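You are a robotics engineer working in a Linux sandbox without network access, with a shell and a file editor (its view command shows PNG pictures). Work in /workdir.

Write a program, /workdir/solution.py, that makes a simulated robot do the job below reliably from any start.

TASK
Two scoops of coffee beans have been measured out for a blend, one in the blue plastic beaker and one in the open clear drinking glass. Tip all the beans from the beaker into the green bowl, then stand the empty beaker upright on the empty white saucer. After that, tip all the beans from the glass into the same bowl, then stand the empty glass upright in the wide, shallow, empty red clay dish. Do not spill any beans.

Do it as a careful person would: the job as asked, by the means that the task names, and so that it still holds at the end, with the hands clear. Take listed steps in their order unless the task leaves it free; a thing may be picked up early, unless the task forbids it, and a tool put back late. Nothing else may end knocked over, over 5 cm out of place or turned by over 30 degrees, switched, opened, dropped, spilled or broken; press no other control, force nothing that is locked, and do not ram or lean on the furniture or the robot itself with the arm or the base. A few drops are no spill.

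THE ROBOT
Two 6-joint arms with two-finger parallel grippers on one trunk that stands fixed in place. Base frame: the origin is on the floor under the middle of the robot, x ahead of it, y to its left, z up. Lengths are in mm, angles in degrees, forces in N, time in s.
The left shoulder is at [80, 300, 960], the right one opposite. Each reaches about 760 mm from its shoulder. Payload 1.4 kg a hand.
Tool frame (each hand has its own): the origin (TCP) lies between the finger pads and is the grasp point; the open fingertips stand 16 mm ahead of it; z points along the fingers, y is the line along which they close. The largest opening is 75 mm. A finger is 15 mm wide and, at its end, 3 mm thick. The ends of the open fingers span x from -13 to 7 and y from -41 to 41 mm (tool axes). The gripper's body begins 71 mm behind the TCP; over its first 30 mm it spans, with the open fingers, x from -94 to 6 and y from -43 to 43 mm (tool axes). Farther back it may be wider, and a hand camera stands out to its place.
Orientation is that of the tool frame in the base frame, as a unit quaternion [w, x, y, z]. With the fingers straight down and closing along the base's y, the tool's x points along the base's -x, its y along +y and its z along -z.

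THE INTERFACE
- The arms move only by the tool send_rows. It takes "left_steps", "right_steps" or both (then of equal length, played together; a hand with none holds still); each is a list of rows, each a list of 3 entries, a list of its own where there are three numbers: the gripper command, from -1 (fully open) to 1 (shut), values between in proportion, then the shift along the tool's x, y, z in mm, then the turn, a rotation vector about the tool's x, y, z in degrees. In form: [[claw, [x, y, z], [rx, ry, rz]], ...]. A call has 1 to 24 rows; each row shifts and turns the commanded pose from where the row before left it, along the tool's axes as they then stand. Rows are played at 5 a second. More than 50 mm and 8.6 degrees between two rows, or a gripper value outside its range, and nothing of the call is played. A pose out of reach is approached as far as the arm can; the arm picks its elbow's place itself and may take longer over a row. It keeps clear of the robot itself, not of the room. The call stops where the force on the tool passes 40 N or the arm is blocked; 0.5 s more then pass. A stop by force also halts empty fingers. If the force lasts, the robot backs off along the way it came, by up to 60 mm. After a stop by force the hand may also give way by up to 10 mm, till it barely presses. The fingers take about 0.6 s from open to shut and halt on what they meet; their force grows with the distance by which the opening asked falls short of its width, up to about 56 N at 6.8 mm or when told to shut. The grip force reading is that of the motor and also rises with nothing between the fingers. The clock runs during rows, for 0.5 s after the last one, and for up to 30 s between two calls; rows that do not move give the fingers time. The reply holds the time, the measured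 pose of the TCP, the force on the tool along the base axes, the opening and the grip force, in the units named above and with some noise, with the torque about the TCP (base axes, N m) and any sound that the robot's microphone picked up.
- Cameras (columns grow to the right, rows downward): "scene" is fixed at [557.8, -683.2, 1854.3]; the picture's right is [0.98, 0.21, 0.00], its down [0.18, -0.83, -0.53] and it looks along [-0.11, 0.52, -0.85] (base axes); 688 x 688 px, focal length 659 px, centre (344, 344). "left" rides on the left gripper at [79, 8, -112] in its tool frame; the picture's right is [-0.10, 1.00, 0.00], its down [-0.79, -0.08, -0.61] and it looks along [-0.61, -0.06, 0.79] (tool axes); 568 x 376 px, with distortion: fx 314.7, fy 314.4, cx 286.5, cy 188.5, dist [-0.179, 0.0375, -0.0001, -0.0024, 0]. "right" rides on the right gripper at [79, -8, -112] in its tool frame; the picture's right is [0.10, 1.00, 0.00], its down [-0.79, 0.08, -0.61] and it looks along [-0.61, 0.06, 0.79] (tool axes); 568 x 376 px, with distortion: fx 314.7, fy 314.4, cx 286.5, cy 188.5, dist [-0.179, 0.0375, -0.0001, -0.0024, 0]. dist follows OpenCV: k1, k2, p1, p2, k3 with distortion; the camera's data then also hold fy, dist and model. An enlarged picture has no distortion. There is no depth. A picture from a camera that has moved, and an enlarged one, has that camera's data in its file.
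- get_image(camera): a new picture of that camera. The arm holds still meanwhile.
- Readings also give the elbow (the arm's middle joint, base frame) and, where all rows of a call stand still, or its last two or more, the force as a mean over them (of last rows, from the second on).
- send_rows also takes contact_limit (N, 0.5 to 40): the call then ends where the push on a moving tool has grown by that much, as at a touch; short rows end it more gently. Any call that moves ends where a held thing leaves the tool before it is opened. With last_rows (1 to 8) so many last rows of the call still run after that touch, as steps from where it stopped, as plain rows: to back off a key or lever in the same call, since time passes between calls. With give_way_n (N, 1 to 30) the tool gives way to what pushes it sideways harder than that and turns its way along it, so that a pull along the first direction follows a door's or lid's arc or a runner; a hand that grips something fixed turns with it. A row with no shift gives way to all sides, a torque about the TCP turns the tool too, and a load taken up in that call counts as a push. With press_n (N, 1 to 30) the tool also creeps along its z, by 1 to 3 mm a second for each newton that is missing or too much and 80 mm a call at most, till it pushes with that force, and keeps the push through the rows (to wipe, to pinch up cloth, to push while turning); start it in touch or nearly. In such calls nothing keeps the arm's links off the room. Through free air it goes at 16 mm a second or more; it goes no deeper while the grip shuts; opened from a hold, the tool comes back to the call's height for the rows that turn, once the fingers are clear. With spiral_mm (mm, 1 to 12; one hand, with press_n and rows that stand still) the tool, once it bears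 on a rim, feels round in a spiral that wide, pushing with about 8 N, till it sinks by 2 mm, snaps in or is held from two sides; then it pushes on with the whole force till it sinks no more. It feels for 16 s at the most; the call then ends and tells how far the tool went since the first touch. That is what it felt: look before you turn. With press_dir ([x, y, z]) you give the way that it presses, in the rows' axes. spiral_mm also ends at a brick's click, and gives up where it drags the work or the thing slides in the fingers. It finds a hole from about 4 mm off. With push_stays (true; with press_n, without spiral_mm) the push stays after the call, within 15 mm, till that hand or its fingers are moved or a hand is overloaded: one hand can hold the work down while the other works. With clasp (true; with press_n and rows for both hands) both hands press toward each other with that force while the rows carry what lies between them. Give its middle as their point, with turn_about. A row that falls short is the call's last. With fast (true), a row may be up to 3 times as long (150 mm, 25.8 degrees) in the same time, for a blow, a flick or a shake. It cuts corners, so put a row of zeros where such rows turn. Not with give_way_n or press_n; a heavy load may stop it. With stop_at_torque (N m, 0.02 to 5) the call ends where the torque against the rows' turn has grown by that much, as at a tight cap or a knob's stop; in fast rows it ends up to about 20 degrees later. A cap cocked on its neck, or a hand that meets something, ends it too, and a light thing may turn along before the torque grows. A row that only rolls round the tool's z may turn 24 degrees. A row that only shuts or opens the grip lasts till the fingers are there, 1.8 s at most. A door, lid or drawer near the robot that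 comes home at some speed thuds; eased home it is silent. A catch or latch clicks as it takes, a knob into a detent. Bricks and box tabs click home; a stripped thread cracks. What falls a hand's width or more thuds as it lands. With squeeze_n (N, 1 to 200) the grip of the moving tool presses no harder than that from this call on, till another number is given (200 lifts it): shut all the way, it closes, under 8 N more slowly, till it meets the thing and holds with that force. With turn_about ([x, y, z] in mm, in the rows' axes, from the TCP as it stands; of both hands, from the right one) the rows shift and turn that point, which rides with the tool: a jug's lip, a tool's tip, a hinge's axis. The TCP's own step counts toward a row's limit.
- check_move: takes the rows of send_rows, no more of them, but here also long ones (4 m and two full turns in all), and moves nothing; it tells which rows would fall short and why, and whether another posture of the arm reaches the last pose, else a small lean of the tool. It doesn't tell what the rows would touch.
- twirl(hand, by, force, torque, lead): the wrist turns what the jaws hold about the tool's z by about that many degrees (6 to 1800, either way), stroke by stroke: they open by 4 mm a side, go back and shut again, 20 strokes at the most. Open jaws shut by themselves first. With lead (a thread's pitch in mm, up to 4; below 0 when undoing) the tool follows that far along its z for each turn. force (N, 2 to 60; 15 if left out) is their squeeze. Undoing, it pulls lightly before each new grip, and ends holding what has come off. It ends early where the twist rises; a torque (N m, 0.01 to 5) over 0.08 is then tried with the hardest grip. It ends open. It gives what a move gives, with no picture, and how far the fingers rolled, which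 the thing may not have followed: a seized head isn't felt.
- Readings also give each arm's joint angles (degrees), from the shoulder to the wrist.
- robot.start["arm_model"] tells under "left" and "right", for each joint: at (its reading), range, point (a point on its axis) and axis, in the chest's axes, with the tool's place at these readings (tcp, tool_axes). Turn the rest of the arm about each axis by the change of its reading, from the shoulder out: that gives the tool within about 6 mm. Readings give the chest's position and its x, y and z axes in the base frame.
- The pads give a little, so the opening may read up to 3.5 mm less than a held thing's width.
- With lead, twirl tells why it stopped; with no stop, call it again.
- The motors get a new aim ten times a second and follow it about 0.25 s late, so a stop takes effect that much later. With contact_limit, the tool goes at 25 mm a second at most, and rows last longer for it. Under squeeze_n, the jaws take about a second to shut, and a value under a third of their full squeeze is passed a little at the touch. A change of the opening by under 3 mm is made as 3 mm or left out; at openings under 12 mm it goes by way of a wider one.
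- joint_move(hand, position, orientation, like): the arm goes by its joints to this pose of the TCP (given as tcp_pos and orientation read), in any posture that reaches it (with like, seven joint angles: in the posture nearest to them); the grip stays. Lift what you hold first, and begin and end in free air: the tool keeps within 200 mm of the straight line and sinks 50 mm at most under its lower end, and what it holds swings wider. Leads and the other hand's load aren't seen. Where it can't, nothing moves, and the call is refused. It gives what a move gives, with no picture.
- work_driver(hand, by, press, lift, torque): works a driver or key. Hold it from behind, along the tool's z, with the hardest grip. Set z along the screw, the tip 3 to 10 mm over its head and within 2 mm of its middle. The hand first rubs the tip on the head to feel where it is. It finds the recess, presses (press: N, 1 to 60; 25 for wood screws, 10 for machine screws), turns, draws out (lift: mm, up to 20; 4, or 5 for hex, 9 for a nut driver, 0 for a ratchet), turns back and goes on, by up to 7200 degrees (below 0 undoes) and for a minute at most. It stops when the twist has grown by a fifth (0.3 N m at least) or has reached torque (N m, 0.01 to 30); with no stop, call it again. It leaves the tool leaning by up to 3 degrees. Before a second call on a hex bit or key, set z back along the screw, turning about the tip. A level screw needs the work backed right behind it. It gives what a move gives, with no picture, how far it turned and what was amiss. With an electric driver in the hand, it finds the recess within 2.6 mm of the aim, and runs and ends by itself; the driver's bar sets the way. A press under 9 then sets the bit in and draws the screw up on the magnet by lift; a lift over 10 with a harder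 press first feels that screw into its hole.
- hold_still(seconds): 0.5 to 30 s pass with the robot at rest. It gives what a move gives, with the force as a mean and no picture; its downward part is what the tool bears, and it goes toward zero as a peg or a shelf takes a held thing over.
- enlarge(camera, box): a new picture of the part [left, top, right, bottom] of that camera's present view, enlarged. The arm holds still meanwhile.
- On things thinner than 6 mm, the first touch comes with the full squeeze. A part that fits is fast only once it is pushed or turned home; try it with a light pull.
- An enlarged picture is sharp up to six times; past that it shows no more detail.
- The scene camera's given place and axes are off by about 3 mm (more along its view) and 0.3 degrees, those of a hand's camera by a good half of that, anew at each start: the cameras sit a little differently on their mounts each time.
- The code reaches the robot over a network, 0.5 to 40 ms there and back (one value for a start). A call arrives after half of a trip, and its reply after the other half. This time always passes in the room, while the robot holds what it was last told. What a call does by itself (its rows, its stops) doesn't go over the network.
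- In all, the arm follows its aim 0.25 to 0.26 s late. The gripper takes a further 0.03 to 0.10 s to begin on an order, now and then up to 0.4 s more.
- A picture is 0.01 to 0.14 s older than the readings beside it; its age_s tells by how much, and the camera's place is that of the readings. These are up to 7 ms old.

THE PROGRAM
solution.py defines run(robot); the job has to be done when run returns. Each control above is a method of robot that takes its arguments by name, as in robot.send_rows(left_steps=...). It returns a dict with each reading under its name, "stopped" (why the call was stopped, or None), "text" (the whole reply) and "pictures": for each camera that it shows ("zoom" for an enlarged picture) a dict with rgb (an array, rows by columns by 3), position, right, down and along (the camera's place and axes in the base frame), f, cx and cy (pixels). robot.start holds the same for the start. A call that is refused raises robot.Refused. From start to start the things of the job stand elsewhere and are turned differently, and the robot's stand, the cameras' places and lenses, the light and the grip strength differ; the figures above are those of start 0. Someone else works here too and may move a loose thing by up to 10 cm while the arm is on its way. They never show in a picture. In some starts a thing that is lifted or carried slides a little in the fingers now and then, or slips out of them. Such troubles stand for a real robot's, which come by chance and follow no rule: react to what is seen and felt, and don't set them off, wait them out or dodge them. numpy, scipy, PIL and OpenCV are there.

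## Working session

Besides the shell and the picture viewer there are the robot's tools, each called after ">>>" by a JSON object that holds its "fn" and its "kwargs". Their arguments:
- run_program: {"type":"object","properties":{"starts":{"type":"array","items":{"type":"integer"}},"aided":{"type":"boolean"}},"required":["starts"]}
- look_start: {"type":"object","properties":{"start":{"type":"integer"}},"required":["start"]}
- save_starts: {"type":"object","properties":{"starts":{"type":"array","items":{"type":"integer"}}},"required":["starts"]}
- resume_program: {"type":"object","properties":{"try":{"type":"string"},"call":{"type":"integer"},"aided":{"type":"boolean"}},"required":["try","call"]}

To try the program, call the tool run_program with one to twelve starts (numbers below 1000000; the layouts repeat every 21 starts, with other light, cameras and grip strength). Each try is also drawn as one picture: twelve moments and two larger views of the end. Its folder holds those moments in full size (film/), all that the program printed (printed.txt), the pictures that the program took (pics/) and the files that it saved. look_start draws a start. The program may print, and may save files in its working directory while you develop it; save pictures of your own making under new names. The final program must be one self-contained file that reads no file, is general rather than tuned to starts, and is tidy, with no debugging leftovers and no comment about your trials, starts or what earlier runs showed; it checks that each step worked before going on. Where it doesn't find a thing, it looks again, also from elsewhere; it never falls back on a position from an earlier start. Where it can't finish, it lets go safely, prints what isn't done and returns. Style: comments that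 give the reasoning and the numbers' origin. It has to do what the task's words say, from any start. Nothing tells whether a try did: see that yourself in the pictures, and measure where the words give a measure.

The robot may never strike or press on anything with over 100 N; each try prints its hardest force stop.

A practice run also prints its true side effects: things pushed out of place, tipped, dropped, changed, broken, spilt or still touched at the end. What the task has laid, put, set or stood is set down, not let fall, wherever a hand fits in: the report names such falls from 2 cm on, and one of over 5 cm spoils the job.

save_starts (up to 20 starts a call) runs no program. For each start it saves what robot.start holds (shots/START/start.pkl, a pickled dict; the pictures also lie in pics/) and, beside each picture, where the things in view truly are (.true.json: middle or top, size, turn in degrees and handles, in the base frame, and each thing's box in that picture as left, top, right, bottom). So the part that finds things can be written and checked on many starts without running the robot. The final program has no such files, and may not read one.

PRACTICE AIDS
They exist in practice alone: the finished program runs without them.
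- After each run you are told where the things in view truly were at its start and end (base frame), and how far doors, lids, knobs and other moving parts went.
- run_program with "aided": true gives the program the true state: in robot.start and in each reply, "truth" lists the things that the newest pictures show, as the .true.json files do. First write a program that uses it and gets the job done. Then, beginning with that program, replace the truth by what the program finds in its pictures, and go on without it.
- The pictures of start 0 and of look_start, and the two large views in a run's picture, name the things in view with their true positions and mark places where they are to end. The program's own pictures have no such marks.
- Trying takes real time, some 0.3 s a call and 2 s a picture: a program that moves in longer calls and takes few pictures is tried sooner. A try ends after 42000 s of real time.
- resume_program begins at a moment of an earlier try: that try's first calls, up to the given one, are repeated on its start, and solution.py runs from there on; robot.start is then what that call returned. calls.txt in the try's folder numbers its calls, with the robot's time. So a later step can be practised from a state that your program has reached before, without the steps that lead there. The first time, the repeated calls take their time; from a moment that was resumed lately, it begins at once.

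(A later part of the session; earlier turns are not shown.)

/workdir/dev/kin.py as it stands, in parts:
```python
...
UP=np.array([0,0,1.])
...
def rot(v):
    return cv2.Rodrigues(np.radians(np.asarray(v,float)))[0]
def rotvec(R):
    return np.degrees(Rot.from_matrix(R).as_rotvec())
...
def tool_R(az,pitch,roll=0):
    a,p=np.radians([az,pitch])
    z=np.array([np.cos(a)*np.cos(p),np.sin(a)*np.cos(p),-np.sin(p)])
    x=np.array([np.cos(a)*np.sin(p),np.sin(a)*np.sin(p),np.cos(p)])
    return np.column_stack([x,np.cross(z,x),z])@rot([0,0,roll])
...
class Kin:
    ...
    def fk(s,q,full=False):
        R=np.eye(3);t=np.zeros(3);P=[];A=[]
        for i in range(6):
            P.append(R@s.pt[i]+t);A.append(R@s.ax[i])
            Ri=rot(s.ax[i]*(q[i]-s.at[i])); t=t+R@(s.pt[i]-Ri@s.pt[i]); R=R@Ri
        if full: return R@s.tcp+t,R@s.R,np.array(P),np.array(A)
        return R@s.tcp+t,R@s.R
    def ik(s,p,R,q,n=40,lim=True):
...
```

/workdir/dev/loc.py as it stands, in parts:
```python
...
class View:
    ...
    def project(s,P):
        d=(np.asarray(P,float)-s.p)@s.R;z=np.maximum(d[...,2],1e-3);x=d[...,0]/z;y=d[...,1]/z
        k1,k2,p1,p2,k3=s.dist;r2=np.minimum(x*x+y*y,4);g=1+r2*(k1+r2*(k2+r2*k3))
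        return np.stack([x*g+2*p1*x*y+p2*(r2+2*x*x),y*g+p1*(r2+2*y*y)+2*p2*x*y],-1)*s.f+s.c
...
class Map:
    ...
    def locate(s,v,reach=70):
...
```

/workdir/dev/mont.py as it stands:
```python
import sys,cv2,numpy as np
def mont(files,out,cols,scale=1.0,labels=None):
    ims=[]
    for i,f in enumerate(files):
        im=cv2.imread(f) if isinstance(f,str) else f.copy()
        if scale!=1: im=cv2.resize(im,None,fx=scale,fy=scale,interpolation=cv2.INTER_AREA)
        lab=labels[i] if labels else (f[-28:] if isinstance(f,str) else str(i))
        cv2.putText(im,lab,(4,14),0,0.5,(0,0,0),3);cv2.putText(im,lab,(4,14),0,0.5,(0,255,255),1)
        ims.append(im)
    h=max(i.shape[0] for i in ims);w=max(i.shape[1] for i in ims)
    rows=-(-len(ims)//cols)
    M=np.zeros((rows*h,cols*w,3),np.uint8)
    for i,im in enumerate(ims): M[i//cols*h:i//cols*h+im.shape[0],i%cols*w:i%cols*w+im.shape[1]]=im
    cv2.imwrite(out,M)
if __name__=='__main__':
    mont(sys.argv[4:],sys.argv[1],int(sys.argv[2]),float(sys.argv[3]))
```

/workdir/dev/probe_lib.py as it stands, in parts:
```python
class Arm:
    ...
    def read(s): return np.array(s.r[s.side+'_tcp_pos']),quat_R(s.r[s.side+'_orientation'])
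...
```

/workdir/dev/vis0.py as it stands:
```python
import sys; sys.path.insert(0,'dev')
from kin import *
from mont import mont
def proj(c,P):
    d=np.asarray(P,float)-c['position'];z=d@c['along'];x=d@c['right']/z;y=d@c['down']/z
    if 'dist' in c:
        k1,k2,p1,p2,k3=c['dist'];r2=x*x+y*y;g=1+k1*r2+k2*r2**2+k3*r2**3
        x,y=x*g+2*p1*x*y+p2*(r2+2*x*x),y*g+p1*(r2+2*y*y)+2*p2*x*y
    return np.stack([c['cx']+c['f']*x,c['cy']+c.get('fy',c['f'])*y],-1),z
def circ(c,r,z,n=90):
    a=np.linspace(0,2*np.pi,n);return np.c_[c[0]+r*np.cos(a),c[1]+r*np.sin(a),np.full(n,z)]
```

View /workdir/dev/m1.png

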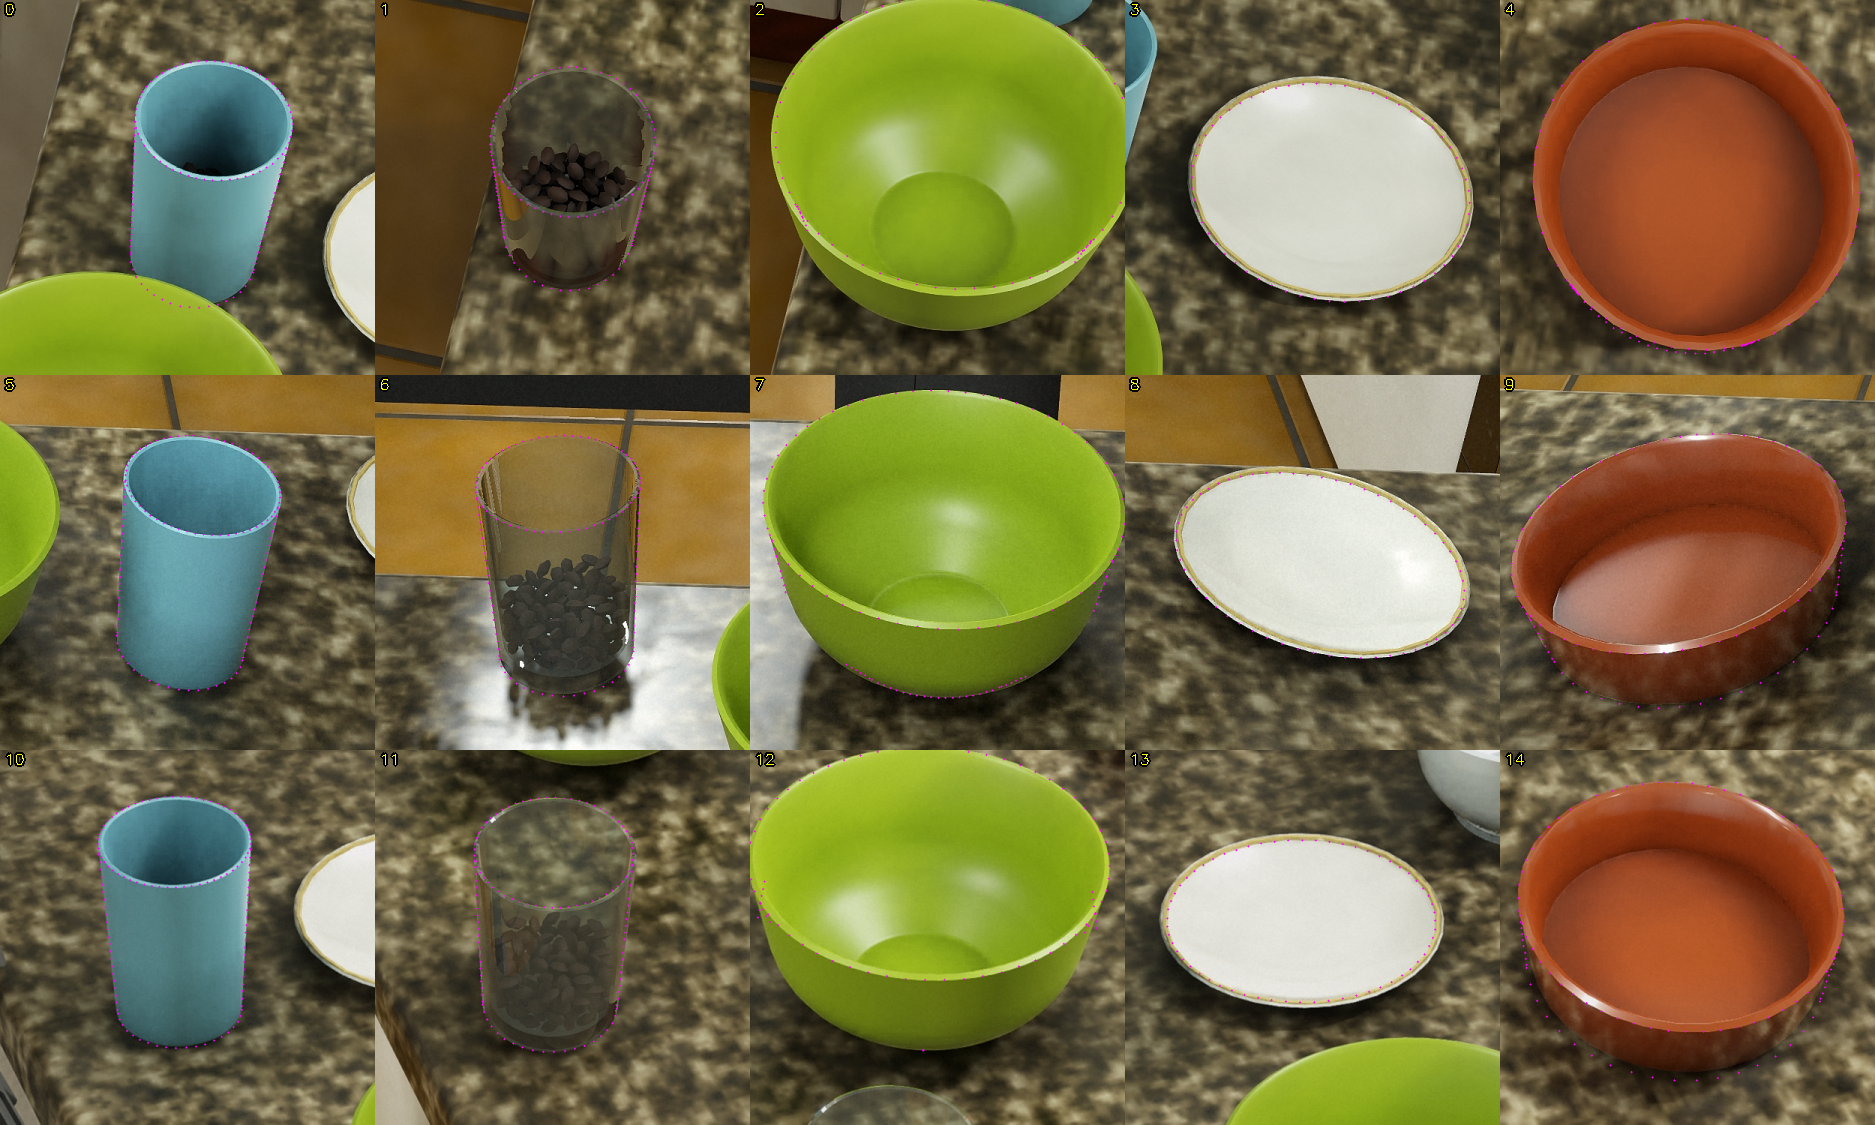

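```bash
cd /workdir; cat > dev/t8.py <<'E'
from vis0 import *
np.set_printoptions(precision=0,suppress=True,linewidth=200)
k=Kin(pickle.load(open('shots/0/start.pkl','rb')),'left')
def balls(op):
    h=op/2;B=[]
    for s in (1,-1):
        for a,b,n in (((-2,h+2,10,6),(-3,h+18,-63,10),7),((-2,h+2,10,6),(-52,h+13,-38,9),6),((-52,h+13,-38,9),(-86,h+18,-64,10),4),((-3,h+18,-63,10),(-86,h+18,-64,10),7)):
            B+=list(np.linspace(a,b,n)*[1,s,1,1])
    B+=[(x,y,-76,15) for x in (-80,-44,-8) for y in (-30,-10,10,30)]
    B+=[(-44,0,z,31) for z in (-105,-130,-155,-170)]+[(x,0,-116,12) for x in (0,20,40,60)]+[(87,8,-122,19)]
    return np.array(B,float)
B=balls(62)
def clear(P,r,bowl):
    d=np.linalg.norm(P[:,:2]-bowl,axis=1)-75;h=P[:,2]-976
    return min((np.where((d>0)&(h>0),np.hypot(d,h),np.maximum(d,h))-r).min(),(P[:,2]-r-940).min())
for th in (30,38):
 for bowl in ([465,-74],[560,-12],[647,-65]):
  for tau in (125,):
    print('theta',th,'bowl',bowl,'tau',tau,' cols: heading rel. radial',list(range(-80,81,16)))
    rad=np.degrees(np.arctan2(bowl[1]-300,bowl[0]-60))
    for beta in (0,-15,-30,-45,-60,-75,-90):
        row=[]
        for da in range(-80,81,16):
            az=rad+da;psi=np.radians(az+beta);d=np.array([np.cos(psi),np.sin(psi),0]);R0=tool_R(az,th,180)
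            lip=np.r_[bowl,976+12]-d*20;off=-(32*d+38*UP);q=[-rad,10,100,0,90,0];m=99;c=99
            for t in np.linspace(40,tau,6):
                Q=rot(np.cross(UP,d)*t);p=lip+Q@off+UP*max(0,90-t)*0.6;R=Q@R0
                q,e=k.ik(p,R,q,lim=False);m=min(m,(q-k.rng[:,0]).min(),(k.rng[:,1]-q).min(),99 if e<1 else -99)
                c=min(c,clear(p+B[:,:3]@R.T,B[:,3],bowl))
            row.append('%3d/%3d'%(m,c) if m>-10 else '   .   ')
        print('%4d'%beta,' '.join(row))
E
python3 dev/t8.py
```

```text
theta 30 bowl [465, -74] tau 125  cols: heading rel. radial [-80, -64, -48, -32, -16, 0, 16, 32, 48, 64, 80]
   0    .       .       .       .       .       .       .       .       .       .       .   
 -15    .       .       .       .       .       .       .       .       .       .       .   
 -30    .       .       .       .       .       .       .       .       .       .       .   
 -45    .       .     -3/-26  14/-26    .       .       .       .       .       .       .   
 -60    .       .       .       .     -6/-36   3/-36    .       .       .       .       .   
 -75    .     -7/-46  -9/-46    .       .       .       .       .       .       .       .   
 -90  -9/-51  -1/-51   0/-51   0/-51  -7/-51    .       .       .       .       .       .   
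theta 30 bowl [560, -12] tau 125  cols: heading rel. radial [-80, -64, -48, -32, -16, 0, 16, 32, 48, 64, 80]
   0    .       .       .       .       .       .       .       .       .       .       .   
 -15    .       .       .       .       .       .       .       .       .       .       .   
 -30    .       .       .       .       .       .       .       .       .       .       .   
 -45    .       .     -4/-26  15/-26    .       .       .       .       .       .       .   
 -60    .       .       .       .     -6/-36    .       .       .       .       .       .   
 -75    .     -7/-46  -9/-46    .       .       .       .       .       .       .       .   
 -90    .      5/-51   5/-51  -1/-51  -7/-51    .       .       .       .       .       .   
theta 30 bowl [647, -65] tau 125  cols: heading rel. radial [-80, -64, -48, -32, -16, 0, 16, 32, 48, 64, 80]
   0    .       .       .       .       .       .       .       .       .       .       .   
 -15    .       .       .       .       .       .       .       .       .       .       .   
 -30    .       .       .       .       .       .       .       .       .       .       .   
 -45    .       .       .       .       .       .       .       .       .       .       .   
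 -60    .       .       .       .       .       .       .       .       .       .       .   
 -75    .       .       .       .       .       .       .       .       .       .       .   
 -90    .       .       .       .     -6/-51    .       .       .       .       .       .   
theta 38 bowl [465, -74] tau 125  cols: heading rel. radial [-80, -64, -48, -32, -16, 0, 16, 32, 48, 64, 80]
   0    .       .       .       .       .       .       .       .       .       .       .   
 -15    .       .       .       .       .       .       .       .       .       .       .   
 -30    .       .       .       .       .       .       .       .       .       .       .   
 -45    .       .       .      6/-37    .       .       .       .       .       .       .   
 -60    .       .       .       .       .       .       .       .       .       .       .   
 -75  -1/-50  -6/-50    .       .       .       .       .       .       .       .       .   
 -90    .     -5/-51  -3/-51  -2/-51  -9/-51    .       .       .       .       .       .   
theta 38 bowl [560, -12] tau 125  cols: heading rel. radial [-80, -64, -48, -32, -16, 0, 16, 32, 48, 64, 80]
   0    .       .       .       .       .       .       .       .       .       .       .   
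 -15    .       .       .       .       .       .       .       .       .       .       .   
 -30    .       .       .       .       .       .       .       .       .       .       .   
 -45    .       .       .       .       .       .       .       .       .       .       .   
 -60    .       .       .       .       .       .       .       .       .       .       .   
 -75    .     -6/-50    .       .       .       .       .       .       .       .       .   
 -90    .      1/-51   3/-51  -1/-51  -9/-51    .       .       .       .       .       .   
theta 38 bowl [647, -65] tau 125  cols: heading rel. radial [-80, -64, -48, -32, -16, 0, 16, 32, 48, 64, 80]
   0    .       .       .       .       .       .       .       .       .       .       .   
 -15    .       .       .       .       .       .       .       .       .       .       .   
 -30    .       .       .       .       .       .       .       .       .       .       .   
 -45    .       .       .       .       .       .       .       .       .       .       .   
 -60    .       .       .       .       .       .       .       .       .       .       .   
 -75    .       .       .       .       .       .       .       .       .       .       .   
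 -90    .       .       .       .       .       .       .       .       .       .       .   
```

```bash
cd /workdir; cat > dev/t9.py <<'E'
from loc import *
np.set_printoptions(precision=1,suppress=True,linewidth=200)
ims=[]
for s in (0,21,26,28):
    S=pickle.load(open(f'shots/{s}/start.pkl','rb'));v=View(S['pictures']['scene']);im=(255*(v.rgb[...,::-1]/255.)**0.6).astype(np.uint8).copy()
    for side in ('left','right'):
        k=Kin(S,side);p,R,P,A=k.fk(k.at,True)
        for u in v.project(np.vstack([P,p,p+R@[86,0,-120]])): cv2.circle(im,tuple(np.round(u).astype(int)),3,(255,0,255),-1)
        for u in v.project(circ(P[0],35,895,30)): cv2.circle(im,tuple(np.round(u).astype(int)),1,(0,255,255),-1)
    ims.append(im[:480])
mont(ims[:2],'dev/m1.png',2,1)
D=pickle.load(open(f'runs/004_start0/data.pkl','rb'));M=Map([View(D['scene'])]+[View(z) for z in D['zooms']])
for n in ('r0','l0'):
    v=View(list(pickle.load(open(f'runs/003_start0/{n}.pkl','rb'))['pictures'].values())[0]);w,log=M.locate(v)
    print(n,log,w and (w.p-v.p,rotvec(w.R@v.R.T)))
out=pickle.load(open('dev/loc1.pkl','rb'))
for key in ((0,'right'),(0,'left'),(9,'right')):
  for q,p,R,pt,Rt,cov,v,w in out[key][:3]: print(key,q,p,Kin(D['start'],key[1]).fk(q)[0]-p,rotvec(Kin(D['start'],key[1]).fk(q)[1]@R.T),w.p-v.p,rotvec(w.R@v.R.T))
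E
python3 dev/t9.py
```

```text
r0 [(390, 98), (135, 100), (101, 97), 0.23] (array([-11. ,   5.5, -12.3]), array([ 0.1, -7.2, -1.9]))
l0 [(714, 224), (293, 248), (261, 230), 0.19] (array([11.1,  1.2,  1.8]), array([ 2.1,  1.8, -2.2]))
(0, 'right') [ 11.7  32.5  32.3  87.8  81.8 -15.9] [ 479.7 -200.7 1108.6] [-0.1 -0.3 -0. ] [-0.   0.  -0.1] [-8.4  7.4  7.9] [ 2.7 -9.4 -1.8]
(0, 'right') [ -1.7  27.9  43.4  82.7 100.1  20. ] [ 483.8 -327.  1094.5] [0.1 0.1 0.2] [-0.  -0.1 -0. ] [-5.8  3.2 -3.4] [ 0.9 -7.2 -1.3]
(0, 'right') [ 27.6  26.4  56.4  37.  101.2 -83.3] [ 598.9 -102.8 1168.1] [ 0.  -0.3  0.6] [ 0. -0. -0.] [-20.8   2.7  10.2] [ 4.  -5.5 -0.9]
(0, 'left') [ 11.7  30.2  37.7  83.9  81.9 -15.6] [ 481.8  200.6 1104.4] [ 0.2  0.1 -0.1] [-0. -0. -0.] [ 9.8 -0.3  0.7] [ 3.1  1.3 -0.8]
(0, 'left') [ -1.5  29.4  40.4  85.1 100.3  20. ] [ 482.7  325.9 1095.5] [0.1 0.2 0.4] [-0.   0.   0.1] [ 8.6  0.5 -0.4] [ 1.9  2.3 -1.5]
(0, 'left') [ 27.3  27.   57.6  36.9 101.2 -83.5] [ 601.7  105.1 1153.6] [-0.3  0.3  0.8] [-0.1 -0.1  0. ] [ 8.4 -7.5 -1.7] [3.5 1.2 0.2]
(9, 'right') [ 11.6  30.9  35.5  86.   81.5 -15.9] [ 478.5 -201.  1106.9] [-0.  -0.1  0.3] [-0.  -0.1  0. ] [-2.1  0.6  1.2] [ 0.7 -0.2 -1.5]
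(9, 'right') [ -1.4  28.6  42.5  83.7 100.5  20.3] [ 483.3 -325.7 1093.1] [-0.1  0.1 -0.1] [-0.1  0.   0. ] [1.1 3.7 0.8] [ 1.  -0.9 -1.1]
(9, 'right') [ 27.5  27.2  56.3  37.2 101.3 -83.3] [ 601.2 -103.2 1161.2] [ 0.3  0.  -0. ] [-0.  0. -0.] [-0.2 -1.3  0.4] [ 0.8  0.2 -0.8]
```

View /workdir/dev/m1.png

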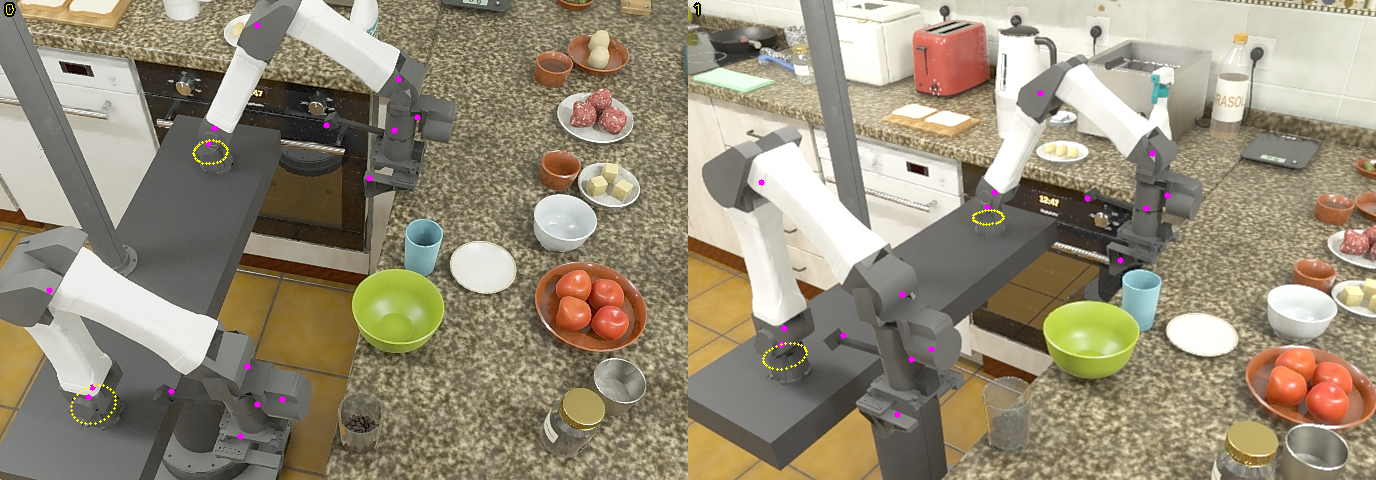

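```bash
mkdir -p /workdir/src; cd /workdir; cat > src/a_base.py <<'E'
"""Tip the beans from the beaker and the glass into the bowl, and stand each cup in its place.

The scene camera finds the things by their outlines. The arms' readings can be centimetres off,
so each hand is calibrated against the scene camera through the granite's speckle, which both
cameras see. A cup is taken from the side and poured by rolling the wrist about the cup's lip.
Lengths are in mm and angles in degrees, in the base frame as the scene camera sees it.
"""
import copy
import itertools
from collections import namedtuple

import cv2
import numpy as np
from scipy.optimize import least_squares, minimize
from scipy.spatial.transform import Rotation

UP = np.array([0.0, 0.0, 1.0])
COUNTER = 900.0  # height of the worktop


class Trouble(Exception):
    """A step cannot be carried out."""


# ---------------------------------------------------------------- geometry

def unit(v):
    return v / np.linalg.norm(v, axis=-1, keepdims=True)


def rot(vector):
    """Rotation matrices from rotation vectors."""
    vector = np.asarray(vector, float)
    flat = Rotation.from_rotvec(vector.reshape(-1, 3), degrees=True).as_matrix()
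    return flat.reshape(vector.shape + (3,))


def about(axis, angle):
    return rot(np.asarray(angle, float)[..., None] * axis)


def rotvec(matrix):
    return Rotation.from_matrix(matrix).as_rotvec(degrees=True)


def apply(matrix, v):
    return np.einsum('...ij,...j->...i', matrix, v)


def angle_about(axis, a, b):
    """The signed turn about axis that takes the direction a to b."""
    return np.degrees(np.arctan2(np.cross(a, b) @ axis, (a * b).sum(-1) - (a @ axis) * (b @ axis)))


def angle_between(a, b):
    return np.degrees(np.arccos(np.clip((unit(a) * unit(b)).sum(-1), -1, 1)))


def heading(azimuth):
    return about(UP, azimuth)[..., 0]


def azimuth_of(v):
    return np.degrees(np.arctan2(v[..., 1], v[..., 0]))


def hand_axes(azimuth, pitch):
    """Tool axes with the fingers pitched below the level and the camera underneath them.
    The last joint's range rules out the camera on top."""
    return about(UP, azimuth) @ about(np.array([0.0, 1.0, 0.0]), 90 + np.asarray(pitch))


# ---------------------------------------------------------------- pictures

class View:
    """A picture with its camera: place p and axes R (right, down, along)."""

    def __init__(self, picture):
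        self.rgb = np.ascontiguousarray(picture['rgb'])
        self.size = np.array(self.rgb.shape[1::-1])
        self.p = np.array(picture['position'], float)
        axes = np.column_stack([picture['right'], picture['down'], picture['along']])
        self.R = Rotation.from_matrix(axes).as_matrix()
        self.f = np.array([picture['f'], picture.get('fy', picture['f'])])
        self.centre = np.array([picture['cx'], picture['cy']]) - 0.5  # to pixel indices
        self.dist = np.array(picture.get('dist', np.zeros(5)), float)

    def placed(self, p, R):
        other = copy.copy(self)
        other.p, other.R = p, R
        return other

    def _distort(self, xy):
        if not self.dist.any():
            return xy
        k1, k2, p1, p2, k3 = self.dist
        x, y = np.clip(xy[..., 0], -3, 3), np.clip(xy[..., 1], -3, 3)
        r2 = x * x + y * y
        gain = 1 + r2 * (k1 + r2 * (k2 + r2 * k3))
        return np.stack([x * gain + 2 * p1 * x * y + p2 * (r2 + 2 * x * x),
                         y * gain + 2 * p2 * x * y + p1 * (r2 + 2 * y * y)], -1)

    def project(self, points):
        local = (points - self.p) @ self.R
        xy = local[..., :2] / np.maximum(local[..., 2:], 1e-3)
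        return self._distort(xy) * self.f + self.centre

    def rays(self, pixels):
        xy = seen = (pixels - self.centre) / self.f
        for _ in range(12):
            xy = xy + seen - self._distort(xy)
        return np.concatenate([xy, np.ones_like(xy[..., :1])], -1) @ self.R.T

    def on_counter(self, pixels):
        rays = self.rays(pixels)
        return self.p + rays * (COUNTER - self.p[2]) / np.minimum(rays[..., 2:], -1e-6)

    def inside(self, pixels):
        return ((pixels > 2) & (pixels < self.size - 3)).all(-1)

    def scale(self, point):
        """Pixels per mm at a point."""
        return self.f[0] / max((point - self.p) @ self.R[:, 2], 50.0)


def sample(image, pixels):
    flat = np.clip(pixels, -1e4, 1e4).astype(np.float32).reshape(-1, pixels.shape[-2], 2)
    values = cv2.remap(image, flat, None, cv2.INTER_LINEAR)
    return values.reshape(pixels.shape[:-1] + image.shape[2:])


def blur(image, sigma):
    return cv2.GaussianBlur(image, (0, 0), sigma)


def grey(rgb):
    return cv2.cvtColor(rgb, cv2.COLOR_RGB2GRAY).astype(np.float32)


def speckle(image):
    """The fine pattern of a grey picture, freed of lighting and contrast."""
    detail = blur(image, 0.9) - blur(image, 4)
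    return detail / np.sqrt(blur(detail * detail, 6) + 4)


class CounterMap:
    """The granite's pattern from above, made of scene pictures; a hand camera is located on it."""
    CORNER = np.array([300.0, -750.0])  # with CELLS, covers all that the hands' cameras see well
    CELLS = (560, 1000)
    STEP = 1.5  # the speckles are 5 to 10 mm across
    HALF = 14  # half of a matched patch in pixels: a dozen speckles

    def __init__(self, views):
        x, y = np.meshgrid(*(c + self.STEP * np.arange(n) for c, n in zip(self.CORNER, self.CELLS)))
        points = np.stack([x, y, np.full_like(x, COUNTER)], -1)
        self.image = np.zeros(x.shape, np.float32)  # 0 stands for unseen
        for view in views:
            pixels = view.project(points)
            seen = view.inside(pixels)
            self.image[seen] = sample(grey(view.rgb), pixels)[seen] + 1

    def _matches(self, view, pattern, reach):
        """Points of the counter, and the pixels at which they really show."""
        half, (width, height) = self.HALF, view.size
        points = view.on_counter(np.stack(np.meshgrid(np.arange(width), np.arange(height)), -1))
        drawn = sample(self.image, (points[..., :2] - self.CORNER) / self.STEP)
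        # Seen flatter than about 13 degrees the pattern is smeared.
        usable = (drawn > 0) & (np.linalg.norm(points - view.p, axis=-1) < 4.5 * (view.p[2] - COUNTER))
        usable = cv2.erode(usable.astype(np.uint8), np.ones((half + 1, half + 1), np.uint8))
        drawn, padded = speckle(drawn), np.pad(pattern, reach)
        found = []
        for y, x in itertools.product(range(half, height - half, half), range(half, width - half, half)):
            if not usable[y, x]:
                continue
            patch = drawn[y - half:y + half + 1, x - half:x + half + 1]
            window = padded[y - half:y + half + 1 + 2 * reach, x - half:x + half + 1 + 2 * reach]
            likeness = cv2.matchTemplate(window, patch, cv2.TM_CCOEFF_NORMED)
            _, best, _, (i, j) = cv2.minMaxLoc(likeness)
            if best > 0.45 and 0 < i < 2 * reach and 0 < j < 2 * reach:
                du, dv = ((c - a) / (4 * b - 2 * a - 2 * c + 1e-9)
                          for a, b, c in (likeness[j, i - 1:i + 2], likeness[j - 1:j + 2, i]))
                found.append([*points[y, x], x + i - reach + du, y + j - reach + dv])
        return np.hsplit(np.reshape(found, (-1, 5)), [3])

    def locate(self, view, reach):
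        """The view at its true pose with that pose's covariance, or None. The view's given pose
        may be wrong by reach pixels."""
        pattern = speckle(grey(view.rgb))
        for window, tolerance in ((reach, 4), (10, 2), (4, 1)):
            points, pixels = self._matches(view, pattern, window)
            if len(points) < 20:
                return None
            flat = (view.rays(pixels) @ view.R)[:, :2] * view.f
            _, agree = cv2.findHomography(points[:, :2], flat, cv2.RANSAC, tolerance, maxIters=20000)
            if agree is None or agree.sum() < 20:  # overlapping patches agree by chance up to a dozen
                return None
            points, pixels = points[agree.ravel() > 0], pixels[agree.ravel() > 0]

            def shifted(x, view=view):
                return view.placed(view.p + x[:3], rot(x[3:]) @ view.R)

            fit = least_squares(lambda x: np.r_[(shifted(x).project(points) - pixels).ravel(), x / 30],
                                np.zeros(6), loss='soft_l1', f_scale=0.5)
            view = shifted(fit.x)
        return view, np.linalg.inv(fit.jac.T @ fit.jac) * 0.6 ** 2  # 0.6 pixels of matching noise

E
cat > src/c_arm.py <<'E'

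# ---------------------------------------------------------------- the arms

JOINTS = [0, 1, 3, 4, 5, 6]  # the third of the seven listed joints is a dummy
OPEN, SHUT = -1.0, 1.0


class Chain:
    """An arm's nominal kinematics. Both directions take whole arrays of postures or poses."""

    def __init__(self, start, side):
        model = start['arm_model'][side]
        chest, origin = np.array(start['chest axes']), np.array(start['chest position'])
        self.at = np.array(model['at'])[JOINTS]
        self.low, self.high = np.array(model['range'])[JOINTS].T
        self.points = np.array(model['point'])[JOINTS] @ chest + origin
        self.axes = unit(np.array(model['axis'])[JOINTS] @ chest)
        self.tcp = np.array(model['tcp']) @ chest + origin
        self.R = Rotation.from_matrix((np.array(model['tool_axes']) @ chest).T).as_matrix()
        # The last two axes cross in the wrist point.
        self.wrist = self.points[5] + self.axes[5] * ((self.points[4] - self.points[5]) @ self.axes[5])

    def forward(self, q):
        """The TCP, the tool's axes and the joints' places."""
        R, shift, places = np.eye(3), np.zeros(q.shape[:-1] + (3,)), []
        for i, (point, axis) in enumerate(zip(self.points, self.axes)):
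            places.append(apply(R, point) + shift)
            R = R @ about(axis, q[..., i] - self.at[i])
            shift = places[-1] - apply(R, point)
        return apply(R, self.tcp) + shift, R @ self.R, np.stack(places, -2)

    def inverse(self, p, R):
        """The elbow-up posture; the elbow comes out straight where the pose is too far away."""
        base, shoulder, elbow, knuckle = self.points[:4]
        hinge, last = self.axes[1], self.axes[5] * np.sign(self.axes[5] @ self.R[:, 2])
        turn = R @ self.R.T
        wrist = p + apply(turn, self.wrist - self.tcp)
        swing = angle_about(self.axes[0], self.wrist - base, wrist - base)
        undo = about(self.axes[0], -swing)
        wrist, turn = base + apply(undo, wrist - base), undo @ turn
        pitch = angle_about(hinge, last, apply(turn, last))
        span = wrist - apply(about(hinge, pitch), self.wrist - knuckle) - shoulder
        upper, fore = np.linalg.norm(elbow - shoulder), np.linalg.norm(knuckle - elbow)
        bend = np.arccos(np.clip(((span ** 2).sum(-1) - upper ** 2 - fore ** 2) / (2 * upper * fore), -1, 1))
        lift = (angle_about(hinge, elbow - shoulder, span)
                - np.degrees(np.arctan2(fore * np.sin(bend), upper + fore * np.cos(bend))))
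        bend = np.degrees(bend) - angle_about(hinge, elbow - shoulder, knuckle - elbow)
        turn = about(hinge, -pitch) @ turn
        yaw = angle_about(self.axes[4], last, apply(turn, last))
        turn = about(self.axes[4], -yaw) @ turn
        roll = angle_about(self.axes[5], self.R[:, 0], apply(turn, self.R[:, 0]))
        return self.at + np.stack([swing, lift, bend, pitch - lift - bend, yaw, roll], -1)

    def slack(self, q):
        """Degrees left to the nearest joint limit. Below 40 degrees the elbow is too near straight
        (14 degrees) for the calibration to hold."""
        low = np.maximum(self.low, [-360, -360, 40, -360, -360, -360])
        return np.minimum(q - low, self.high - q).min(-1)


class Arm:
    """One arm: what its readings truly mean, and its moves. Postures are joint readings; poses
    are true ones."""
    # What is calibrated, with its usual value and spread as measured with the hands' cameras:
    # six joint offsets, a shift and a tilt of the whole arm, the sag of two wrist joints under
    # a level hand, and a shift and a turn of the camera on its mount.
    USUAL = np.r_[np.zeros(11), 1.1, 0.5, np.zeros(6)]
    SPREAD = np.array([0.5, 0.5, 0.5, 4, 4, 4, 20, 10, 10, 0.5, 0.5, 0.4, 0.3, 1.7, 1.7, 1.7, 0.17, 0.17, 0.17])
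    LEFT_OVER = np.diag([0.8, 0.8, 0.8, 0.15, 0.15, 0.15]) ** 2  # what this model leaves unexplained

    def __init__(self, robot, side):
        self.robot, self.side = robot, side
        self.chain = Chain(robot.start, side)
        self.reading = robot.start
        self.claw = OPEN
        self.errors = self.USUAL.copy()
        self.sightings = []
        self.aim = self.chain.forward(self.q)[:2]  # the pose last commanded, as it would be read
        camera = View(robot.start['pictures'][side])
        self.mount = (camera.p - self.aim[0]) @ self.aim[1], self.aim[1].T @ camera.R

    @property
    def q(self):
        return np.array(self.reading[self.side + '_joint angles'])[JOINTS]

    @property
    def opening(self):
        return self.reading[self.side + '_opening']

    def _sag(self, q, errors):
        """The hand's weight bends the two wrist joints by its lever about each."""
        _, R, places = self.chain.forward(q)
        hinge = apply(about(self.chain.axes[0], q[..., 0] - self.chain.at[0]), self.chain.axes[1])
        yaw_axis = apply(R @ self.chain.R.T @ about(self.chain.axes[5], self.chain.at[5] - q[..., 5]),
                         self.chain.axes[4])
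        moment = np.cross(UP, R[..., 2])
        sag = np.zeros(q.shape)
        sag[..., 3] = errors[11] * (moment * hinge).sum(-1)
        sag[..., 4] = errors[12] * (moment * yaw_axis).sum(-1)
        return sag

    def pose(self, q=None, errors=None):
        """The true TCP, tool axes and joint places in a posture (the present one by default)."""
        q = self.q if q is None else q
        errors = self.errors if errors is None else errors
        p, R, places = self.chain.forward(q + errors[:6] + self._sag(q, errors))
        tilt, base = rot([*errors[9:11], 0]), self.chain.points[0]
        shift = base - tilt @ base + errors[6:9]
        return p @ tilt.T + shift, tilt @ R, places @ tilt.T + shift

    def posture(self, p, R):
        """The posture that truly gives a pose, and its slack to the arm's limits in degrees."""
        tilt, base = rot([*self.errors[9:11], 0]), self.chain.points[0]
        q = self.chain.inverse((p - base - self.errors[6:9]) @ tilt + base, tilt.T @ R) - self.errors[:6]
        q = q - self._sag(q, self.errors)
        # The real elbow must be able to span the distance as well as the one that is read.
        return q, np.minimum(self.chain.slack(q), self.chain.inverse(p, R)[..., 2] - 35)

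    def _camera(self, q, errors):
        p, R, _ = self.pose(q, errors)
        return p + apply(R, self.mount[0] + errors[13:16]), R @ rot(errors[16:19]) @ self.mount[1]

    def place_view(self, view):
        """A picture of this hand's camera, put at the camera's true pose."""
        return view.placed(*self._camera(self.q, self.errors))

    def look(self, counter):
        """A new picture of this hand's camera. Where it shows enough granite, the calibration is
        renewed with it."""
        view = View(self.robot.get_image(camera=self.side)['pictures'][self.side])
        # Uncalibrated, the picture is up to 12 degrees or 70 pixels from where it is expected.
        located = counter.locate(self.place_view(view), 20 if self.sightings else 75)
        if located:
            was = self.place_view(view); log('  sight', self.side, self.q, 'innov', located[0].p - was.p, rotvec(located[0].R @ was.R.T), 'sd', np.sqrt(np.diag(located[1])))  #DBG
            weight = np.linalg.inv(np.linalg.cholesky(located[1] + self.LEFT_OVER))
            self.sightings.append((self.q, located[0].p, located[0].R, weight))
            q, seen_p, seen_R, weights = map(np.array, zip(*self.sightings))

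            def misfit(errors):
                p, R = self._camera(q, errors)
                off = np.hstack([seen_p - p, rotvec(seen_R @ R.transpose(0, 2, 1))])
                return np.r_[apply(weights, off).ravel(), (errors - self.USUAL) / self.SPREAD]

            self.errors = least_squares(misfit, self.errors, x_scale=self.SPREAD, loss='soft_l1', f_scale=3).x
        else: log('  sight', self.side, self.q, 'FAILED')  #DBG
        return self.place_view(view)

    def _send(self, poses, **options):
        """Command poses (as they would be read), one a row. True if nothing stopped them."""
        for first in range(0, len(poses), 24):
            rows = []
            for p, R in poses[first:first + 24]:
                rows.append([self.claw, ((p - self.aim[0]) @ self.aim[1]).tolist(),
                             rotvec(self.aim[1].T @ R).tolist()])
                self.aim = p, R
            self.reading = self.robot.send_rows(**{self.side + '_steps': rows}, **options)
            _p, _R, _ = self.chain.forward(self.q); log('   ', self.side[0], 't', self.reading['clock'], 'n', len(rows), 'at', self.pose()[0], 'lag', _p - self.aim[0], rotvec(_R @ self.aim[1].T), 'q', self.q, 'F', self.reading[self.side + '_ft_force'], 'op', self.opening, self.reading[self.side + '_grip_force'], self.reading['stopped'] or '', [l for l in self.reading['text'].split('\n') if not l.startswith(('left_', 'right_', 'chest', 'clock', 'left joints', 'right joints'))] or '')  #DBG
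            if self.reading['stopped']:
                self.aim = self.chain.forward(self.q)[:2]
                return False
        return True

    def play(self, postures, mm=25.0, degrees=6.0, **options):
        """Go through postures by the joints, by at most so many mm and degrees a row."""
        q = np.vstack([self.chain.inverse(*self.aim), postures])
        q = np.vstack([np.linspace(a, b, 10, endpoint=False) for a, b in zip(q, q[1:])] + [q[-1]])
        p, R, _ = self.chain.forward(q)
        cost = np.maximum(np.linalg.norm(np.diff(p, axis=0), axis=1) / mm,
                          np.linalg.norm(rotvec(R[1:] @ R[:-1].transpose(0, 2, 1)), axis=1) / degrees)
        along = np.r_[0, np.cumsum(cost + 1e-9)]
        # Shorter rows at both ends keep the soft arm from swinging.
        rows = np.cumsum(np.r_[0.3, 0.7, np.ones(max(0, int(np.ceil(along[-1])) - 2)), 0.7, 0.3])
        steps = np.column_stack([np.interp(rows * along[-1] / rows[-1], along, joint) for joint in q.T])
        return self._send(list(zip(*self.chain.forward(steps)[:2])), **options)

    def settle(self, q, tolerance=1.0):
        """Friction and load leave the arm short of its aim: aim beyond it until it reads q."""
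        goal = self.chain.forward(q)[0]
        for _ in range(4):
            miss = goal - self.chain.forward(self.q)[0]
            # More than 25 mm of lead would mean that the arm bears on something.
            if np.linalg.norm(miss) < tolerance or np.linalg.norm(self.aim[0] + miss - goal) > 25:
                return
            self._send([(self.aim[0] + 0.8 * miss, self.aim[1])])

    def grip(self, claw, rows=2, **options):
        self.claw = claw
        self._send([self.aim] * rows, **options)

E
cat > src/dbg.py <<'E'
import time, pickle  #DBG
np.set_printoptions(precision=1, suppress=True, linewidth=250)  #DBG
def log(*a):  #DBG
    with open('log.txt', 'a') as f: print(*[round(float(x), 2) if isinstance(x, (float, np.floating)) else x for x in a], file=f)  #DBG
E
cat > dev/t10.py <<'E'
exec(open('src/a_base.py').read()+open('src/dbg.py').read()+open('src/c_arm.py').read())
class Rb: pass
for s in (0,7):
  r=Rb();r.start=pickle.load(open(f'shots/{s}/start.pkl','rb'))
  for side in ('left','right'):
    A=Arm(r,side);A.errors=A.USUAL+A.SPREAD*np.random.randn(19)
    q=np.random.uniform([-40,-20,45,-60,30,-110],[40,50,130,70,150,110],(2000,6))
    t=time.time();p,R,_=A.pose(q);q2,sl=A.posture(p,R);p2,R2,_=A.pose(q2)
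    print(time.time()-t,np.percentile(np.abs(q2-q),95,axis=0).round(2).tolist(),np.percentile(np.abs(p2-p),99),A.mount[0])
E
python3 dev/t10.py
```

```text
0.016417980194091797 [0.0, 0.0, 0.01, 0.01, 0.0, 0.0] 0.01822630449863028 [  78.3    7.6 -111. ]
0.015239953994750977 [0.0, 0.0, 0.01, 0.03, 0.01, 0.0] 0.1047561236235311 [  79.2   -7.8 -111.3]
0.013556957244873047 [0.01, 0.0, 0.01, 0.02, 0.01, 0.01] 0.06871450112787672 [  79.3    8.3 -111.4]
0.014332771301269531 [0.01, 0.0, 0.0, 0.02, 0.01, 0.01] 0.05340228783690523 [  79.4   -7.8 -111.5]
```

```bash
cd /workdir; cat > dev/t11.py <<'E'
exec(open('src/a_base.py').read()+open('src/dbg.py').read()+open('src/c_arm.py').read())
class Rb: pass
r=Rb();r.start=pickle.load(open(f'shots/0/start.pkl','rb'));A=Arm(r,'left')
for th in (25,30,36):
 for bowl in ([465,-74],[600,-20],[647,-65]):
  rad=azimuth_of(np.array(bowl)-[60,300]);print('theta',th,bowl)
  for tau in (110,120,130):
    row=[]
    for beta in range(-20,-121,-10):
        az=rad+np.arange(-90,60,2.);d=heading(az+beta);Q=rot(np.cross(UP,d)*tau)
        p=np.r_[bowl,976+35]-20*d-apply(Q,32*d+40*UP);q,sl=A.posture(p,Q@hand_axes(az,th));i=sl.argmax()
        row.append('%d:%3d@%3d'%(beta,sl[i],az[i]-rad) if sl[i]>0 else '%d:   .   '%beta)
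    print('  ',tau,' '.join(row))
E
python3 dev/t11.py
```

```text
theta 25 [465, -74]
   110 -20:  9@-86 -30: 17@-66 -40: 24@-47 -50: 31@-27 -60: 26@-14 -70: 20@  4 -80:  6@ 28 -90: 19@-63 -100:  5@-12 -110:   .    -120:   .   
   120 -20: 12@-82 -30: 16@-61 -40: 22@-43 -50: 22@-25 -60: 16@ -8 -70:  8@ 12 -80:  7@-90 -90: 11@-55 -100:   .    -110:   .    -120:   .   
   130 -20: 12@-78 -30: 15@-59 -40: 16@-39 -50: 12@-21 -60:  7@ -2 -70:   .    -80:  8@-90 -90:  3@-51 -100:   .    -110:   .    -120:   .   
theta 25 [600, -20]
   110 -20:   .    -30:   .    -40:  6@-62 -50: 13@-42 -60: 18@-19 -70: 18@  2 -80:  6@ 28 -90: 25@-76 -100: 17@-34 -110:  6@ -1 -120:   .   
   120 -20:   .    -30:   .    -40:  4@-56 -50:  9@-34 -60:  9@-11 -70:  4@ 10 -80:  6@-90 -90: 21@-74 -100: 12@-27 -110:  2@ 10 -120:   .   
   130 -20:   .    -30:   .    -40:   .    -50:  0@-27 -60:   .    -70:   .    -80:  7@-90 -90: 14@-68 -100:  7@-31 -110:  0@  2 -120:   .   
theta 25 [647, -65]
   110 -20:   .    -30:   .    -40:   .    -50:   .    -60:  4@-42 -70:  7@-20 -80:  5@  0 -90: 16@-54 -100: 20@-30 -110: 19@ -4 -120:  8@ 14
   120 -20:   .    -30:   .    -40:   .    -50:   .    -60:   .    -70:   .    -80:  2@-80 -90: 11@-58 -100: 15@-34 -110: 14@ -8 -120:  3@ 18
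   130 -20:   .    -30:   .    -40:   .    -50:   .    -60:   .    -70:   .    -80:   .    -90:  6@-58 -100:  9@-36 -110:  8@-10 -120:   .   
theta 30 [465, -74]
   110 -20: 11@-86 -30: 17@-66 -40: 25@-47 -50: 27@-29 -60: 23@-16 -70: 17@  2 -80:  8@-90 -90: 17@-55 -100:  4@-14 -110:   .    -120:   .   
   120 -20: 11@-82 -30: 17@-61 -40: 22@-43 -50: 18@-27 -60: 13@-10 -70:   .    -80: 10@-90 -90:  8@-47 -100:   .    -110:   .    -120:   .   
   130 -20: 10@-78 -30: 15@-57 -40: 11@-39 -50:  8@-21 -60:   .    -70:   .    -80:  7@-86 -90:  0@-43 -100:   .    -110:   .    -120:   .   
theta 30 [600, -20]
   110 -20:   .    -30:   .    -40:  7@-62 -50: 12@-42 -60: 15@-21 -70: 14@  0 -80:  8@-90 -90: 27@-78 -100: 16@-29 -110:  6@ -1 -120:   .   
   120 -20:   .    -30:   .    -40:  3@-54 -50:  7@-34 -60:  5@-11 -70:   .    -80:  9@-90 -90: 19@-70 -100: 10@-23 -110:  2@ 10 -120:   .   
   130 -20:   .    -30:   .    -40:   .    -50:   .    -60:   .    -70:   .    -80:  9@-90 -90: 12@-64 -100:  5@-27 -110:   .    -120:   .   
theta 30 [647, -65]
   110 -20:   .    -30:   .    -40:   .    -50:   .    -60:  3@-44 -70:  5@-24 -80:  7@-78 -90: 17@-56 -100: 20@-32 -110: 17@ -4 -120:  4@  6
   120 -20:   .    -30:   .    -40:   .    -50:   .    -60:   .    -70:   .    -80:  5@-82 -90: 12@-58 -100: 15@-34 -110: 12@ -8 -120:   .   
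   130 -20:   .    -30:   .    -40:   .    -50:   .    -60:   .    -70:   .    -80:  2@-82 -90:  7@-60 -100:  9@-36 -110:  6@ -8 -120:   .   
theta 36 [465, -74]
   110 -20: 12@-84 -30: 18@-66 -40: 23@-47 -50: 23@-33 -60: 20@-18 -70: 12@  0 -80: 11@-90 -90: 15@-47 -100:  3@-18 -110:   .    -120:   .   
   120 -20: 12@-80 -30: 18@-61 -40: 16@-45 -50: 13@-27 -60:  6@ -8 -70:   .    -80: 11@-90 -90:  5@-39 -100:   .    -110:   .    -120:   .   
   130 -20: 10@-76 -30:  9@-57 -40:  6@-39 -50:   .    -60:   .    -70:   .    -80:  3@-80 -90:   .    -100:   .    -110:   .    -120:   .   
theta 36 [600, -20]
   110 -20:   .    -30:   .    -40:  5@-62 -50: 10@-42 -60: 12@-23 -70:  9@ -1 -80: 11@-90 -90: 26@-80 -100: 16@-21 -110:  6@ -1 -120:   .   
   120 -20:   .    -30:   .    -40:  0@-54 -50:  2@-34 -60:   .    -70:   .    -80: 11@-90 -90: 17@-66 -100:  8@-21 -110:  1@  8 -120:   .   
   130 -20:   .    -30:   .    -40:   .    -50:   .    -60:   .    -70:   .    -80: 11@-90 -90:  9@-60 -100:  2@-23 -110:   .    -120:   .   
theta 36 [647, -65]
   110 -20:   .    -30:   .    -40:   .    -50:   .    -60:  1@-46 -70:  3@-28 -80:  9@-80 -90: 17@-58 -100: 20@-32 -110: 14@-12 -120:  1@ -2
   120 -20:   .    -30:   .    -40:   .    -50:   .    -60:   .    -70:   .    -80:  8@-84 -90: 13@-60 -100: 15@-34 -110:  8@-10 -120:   .   
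   130 -20:   .    -30:   .    -40:   .    -50:   .    -60:   .    -70:   .    -80:  4@-82 -90:  9@-60 -100:  9@-34 -110:  0@ -4 -120:   .   
```

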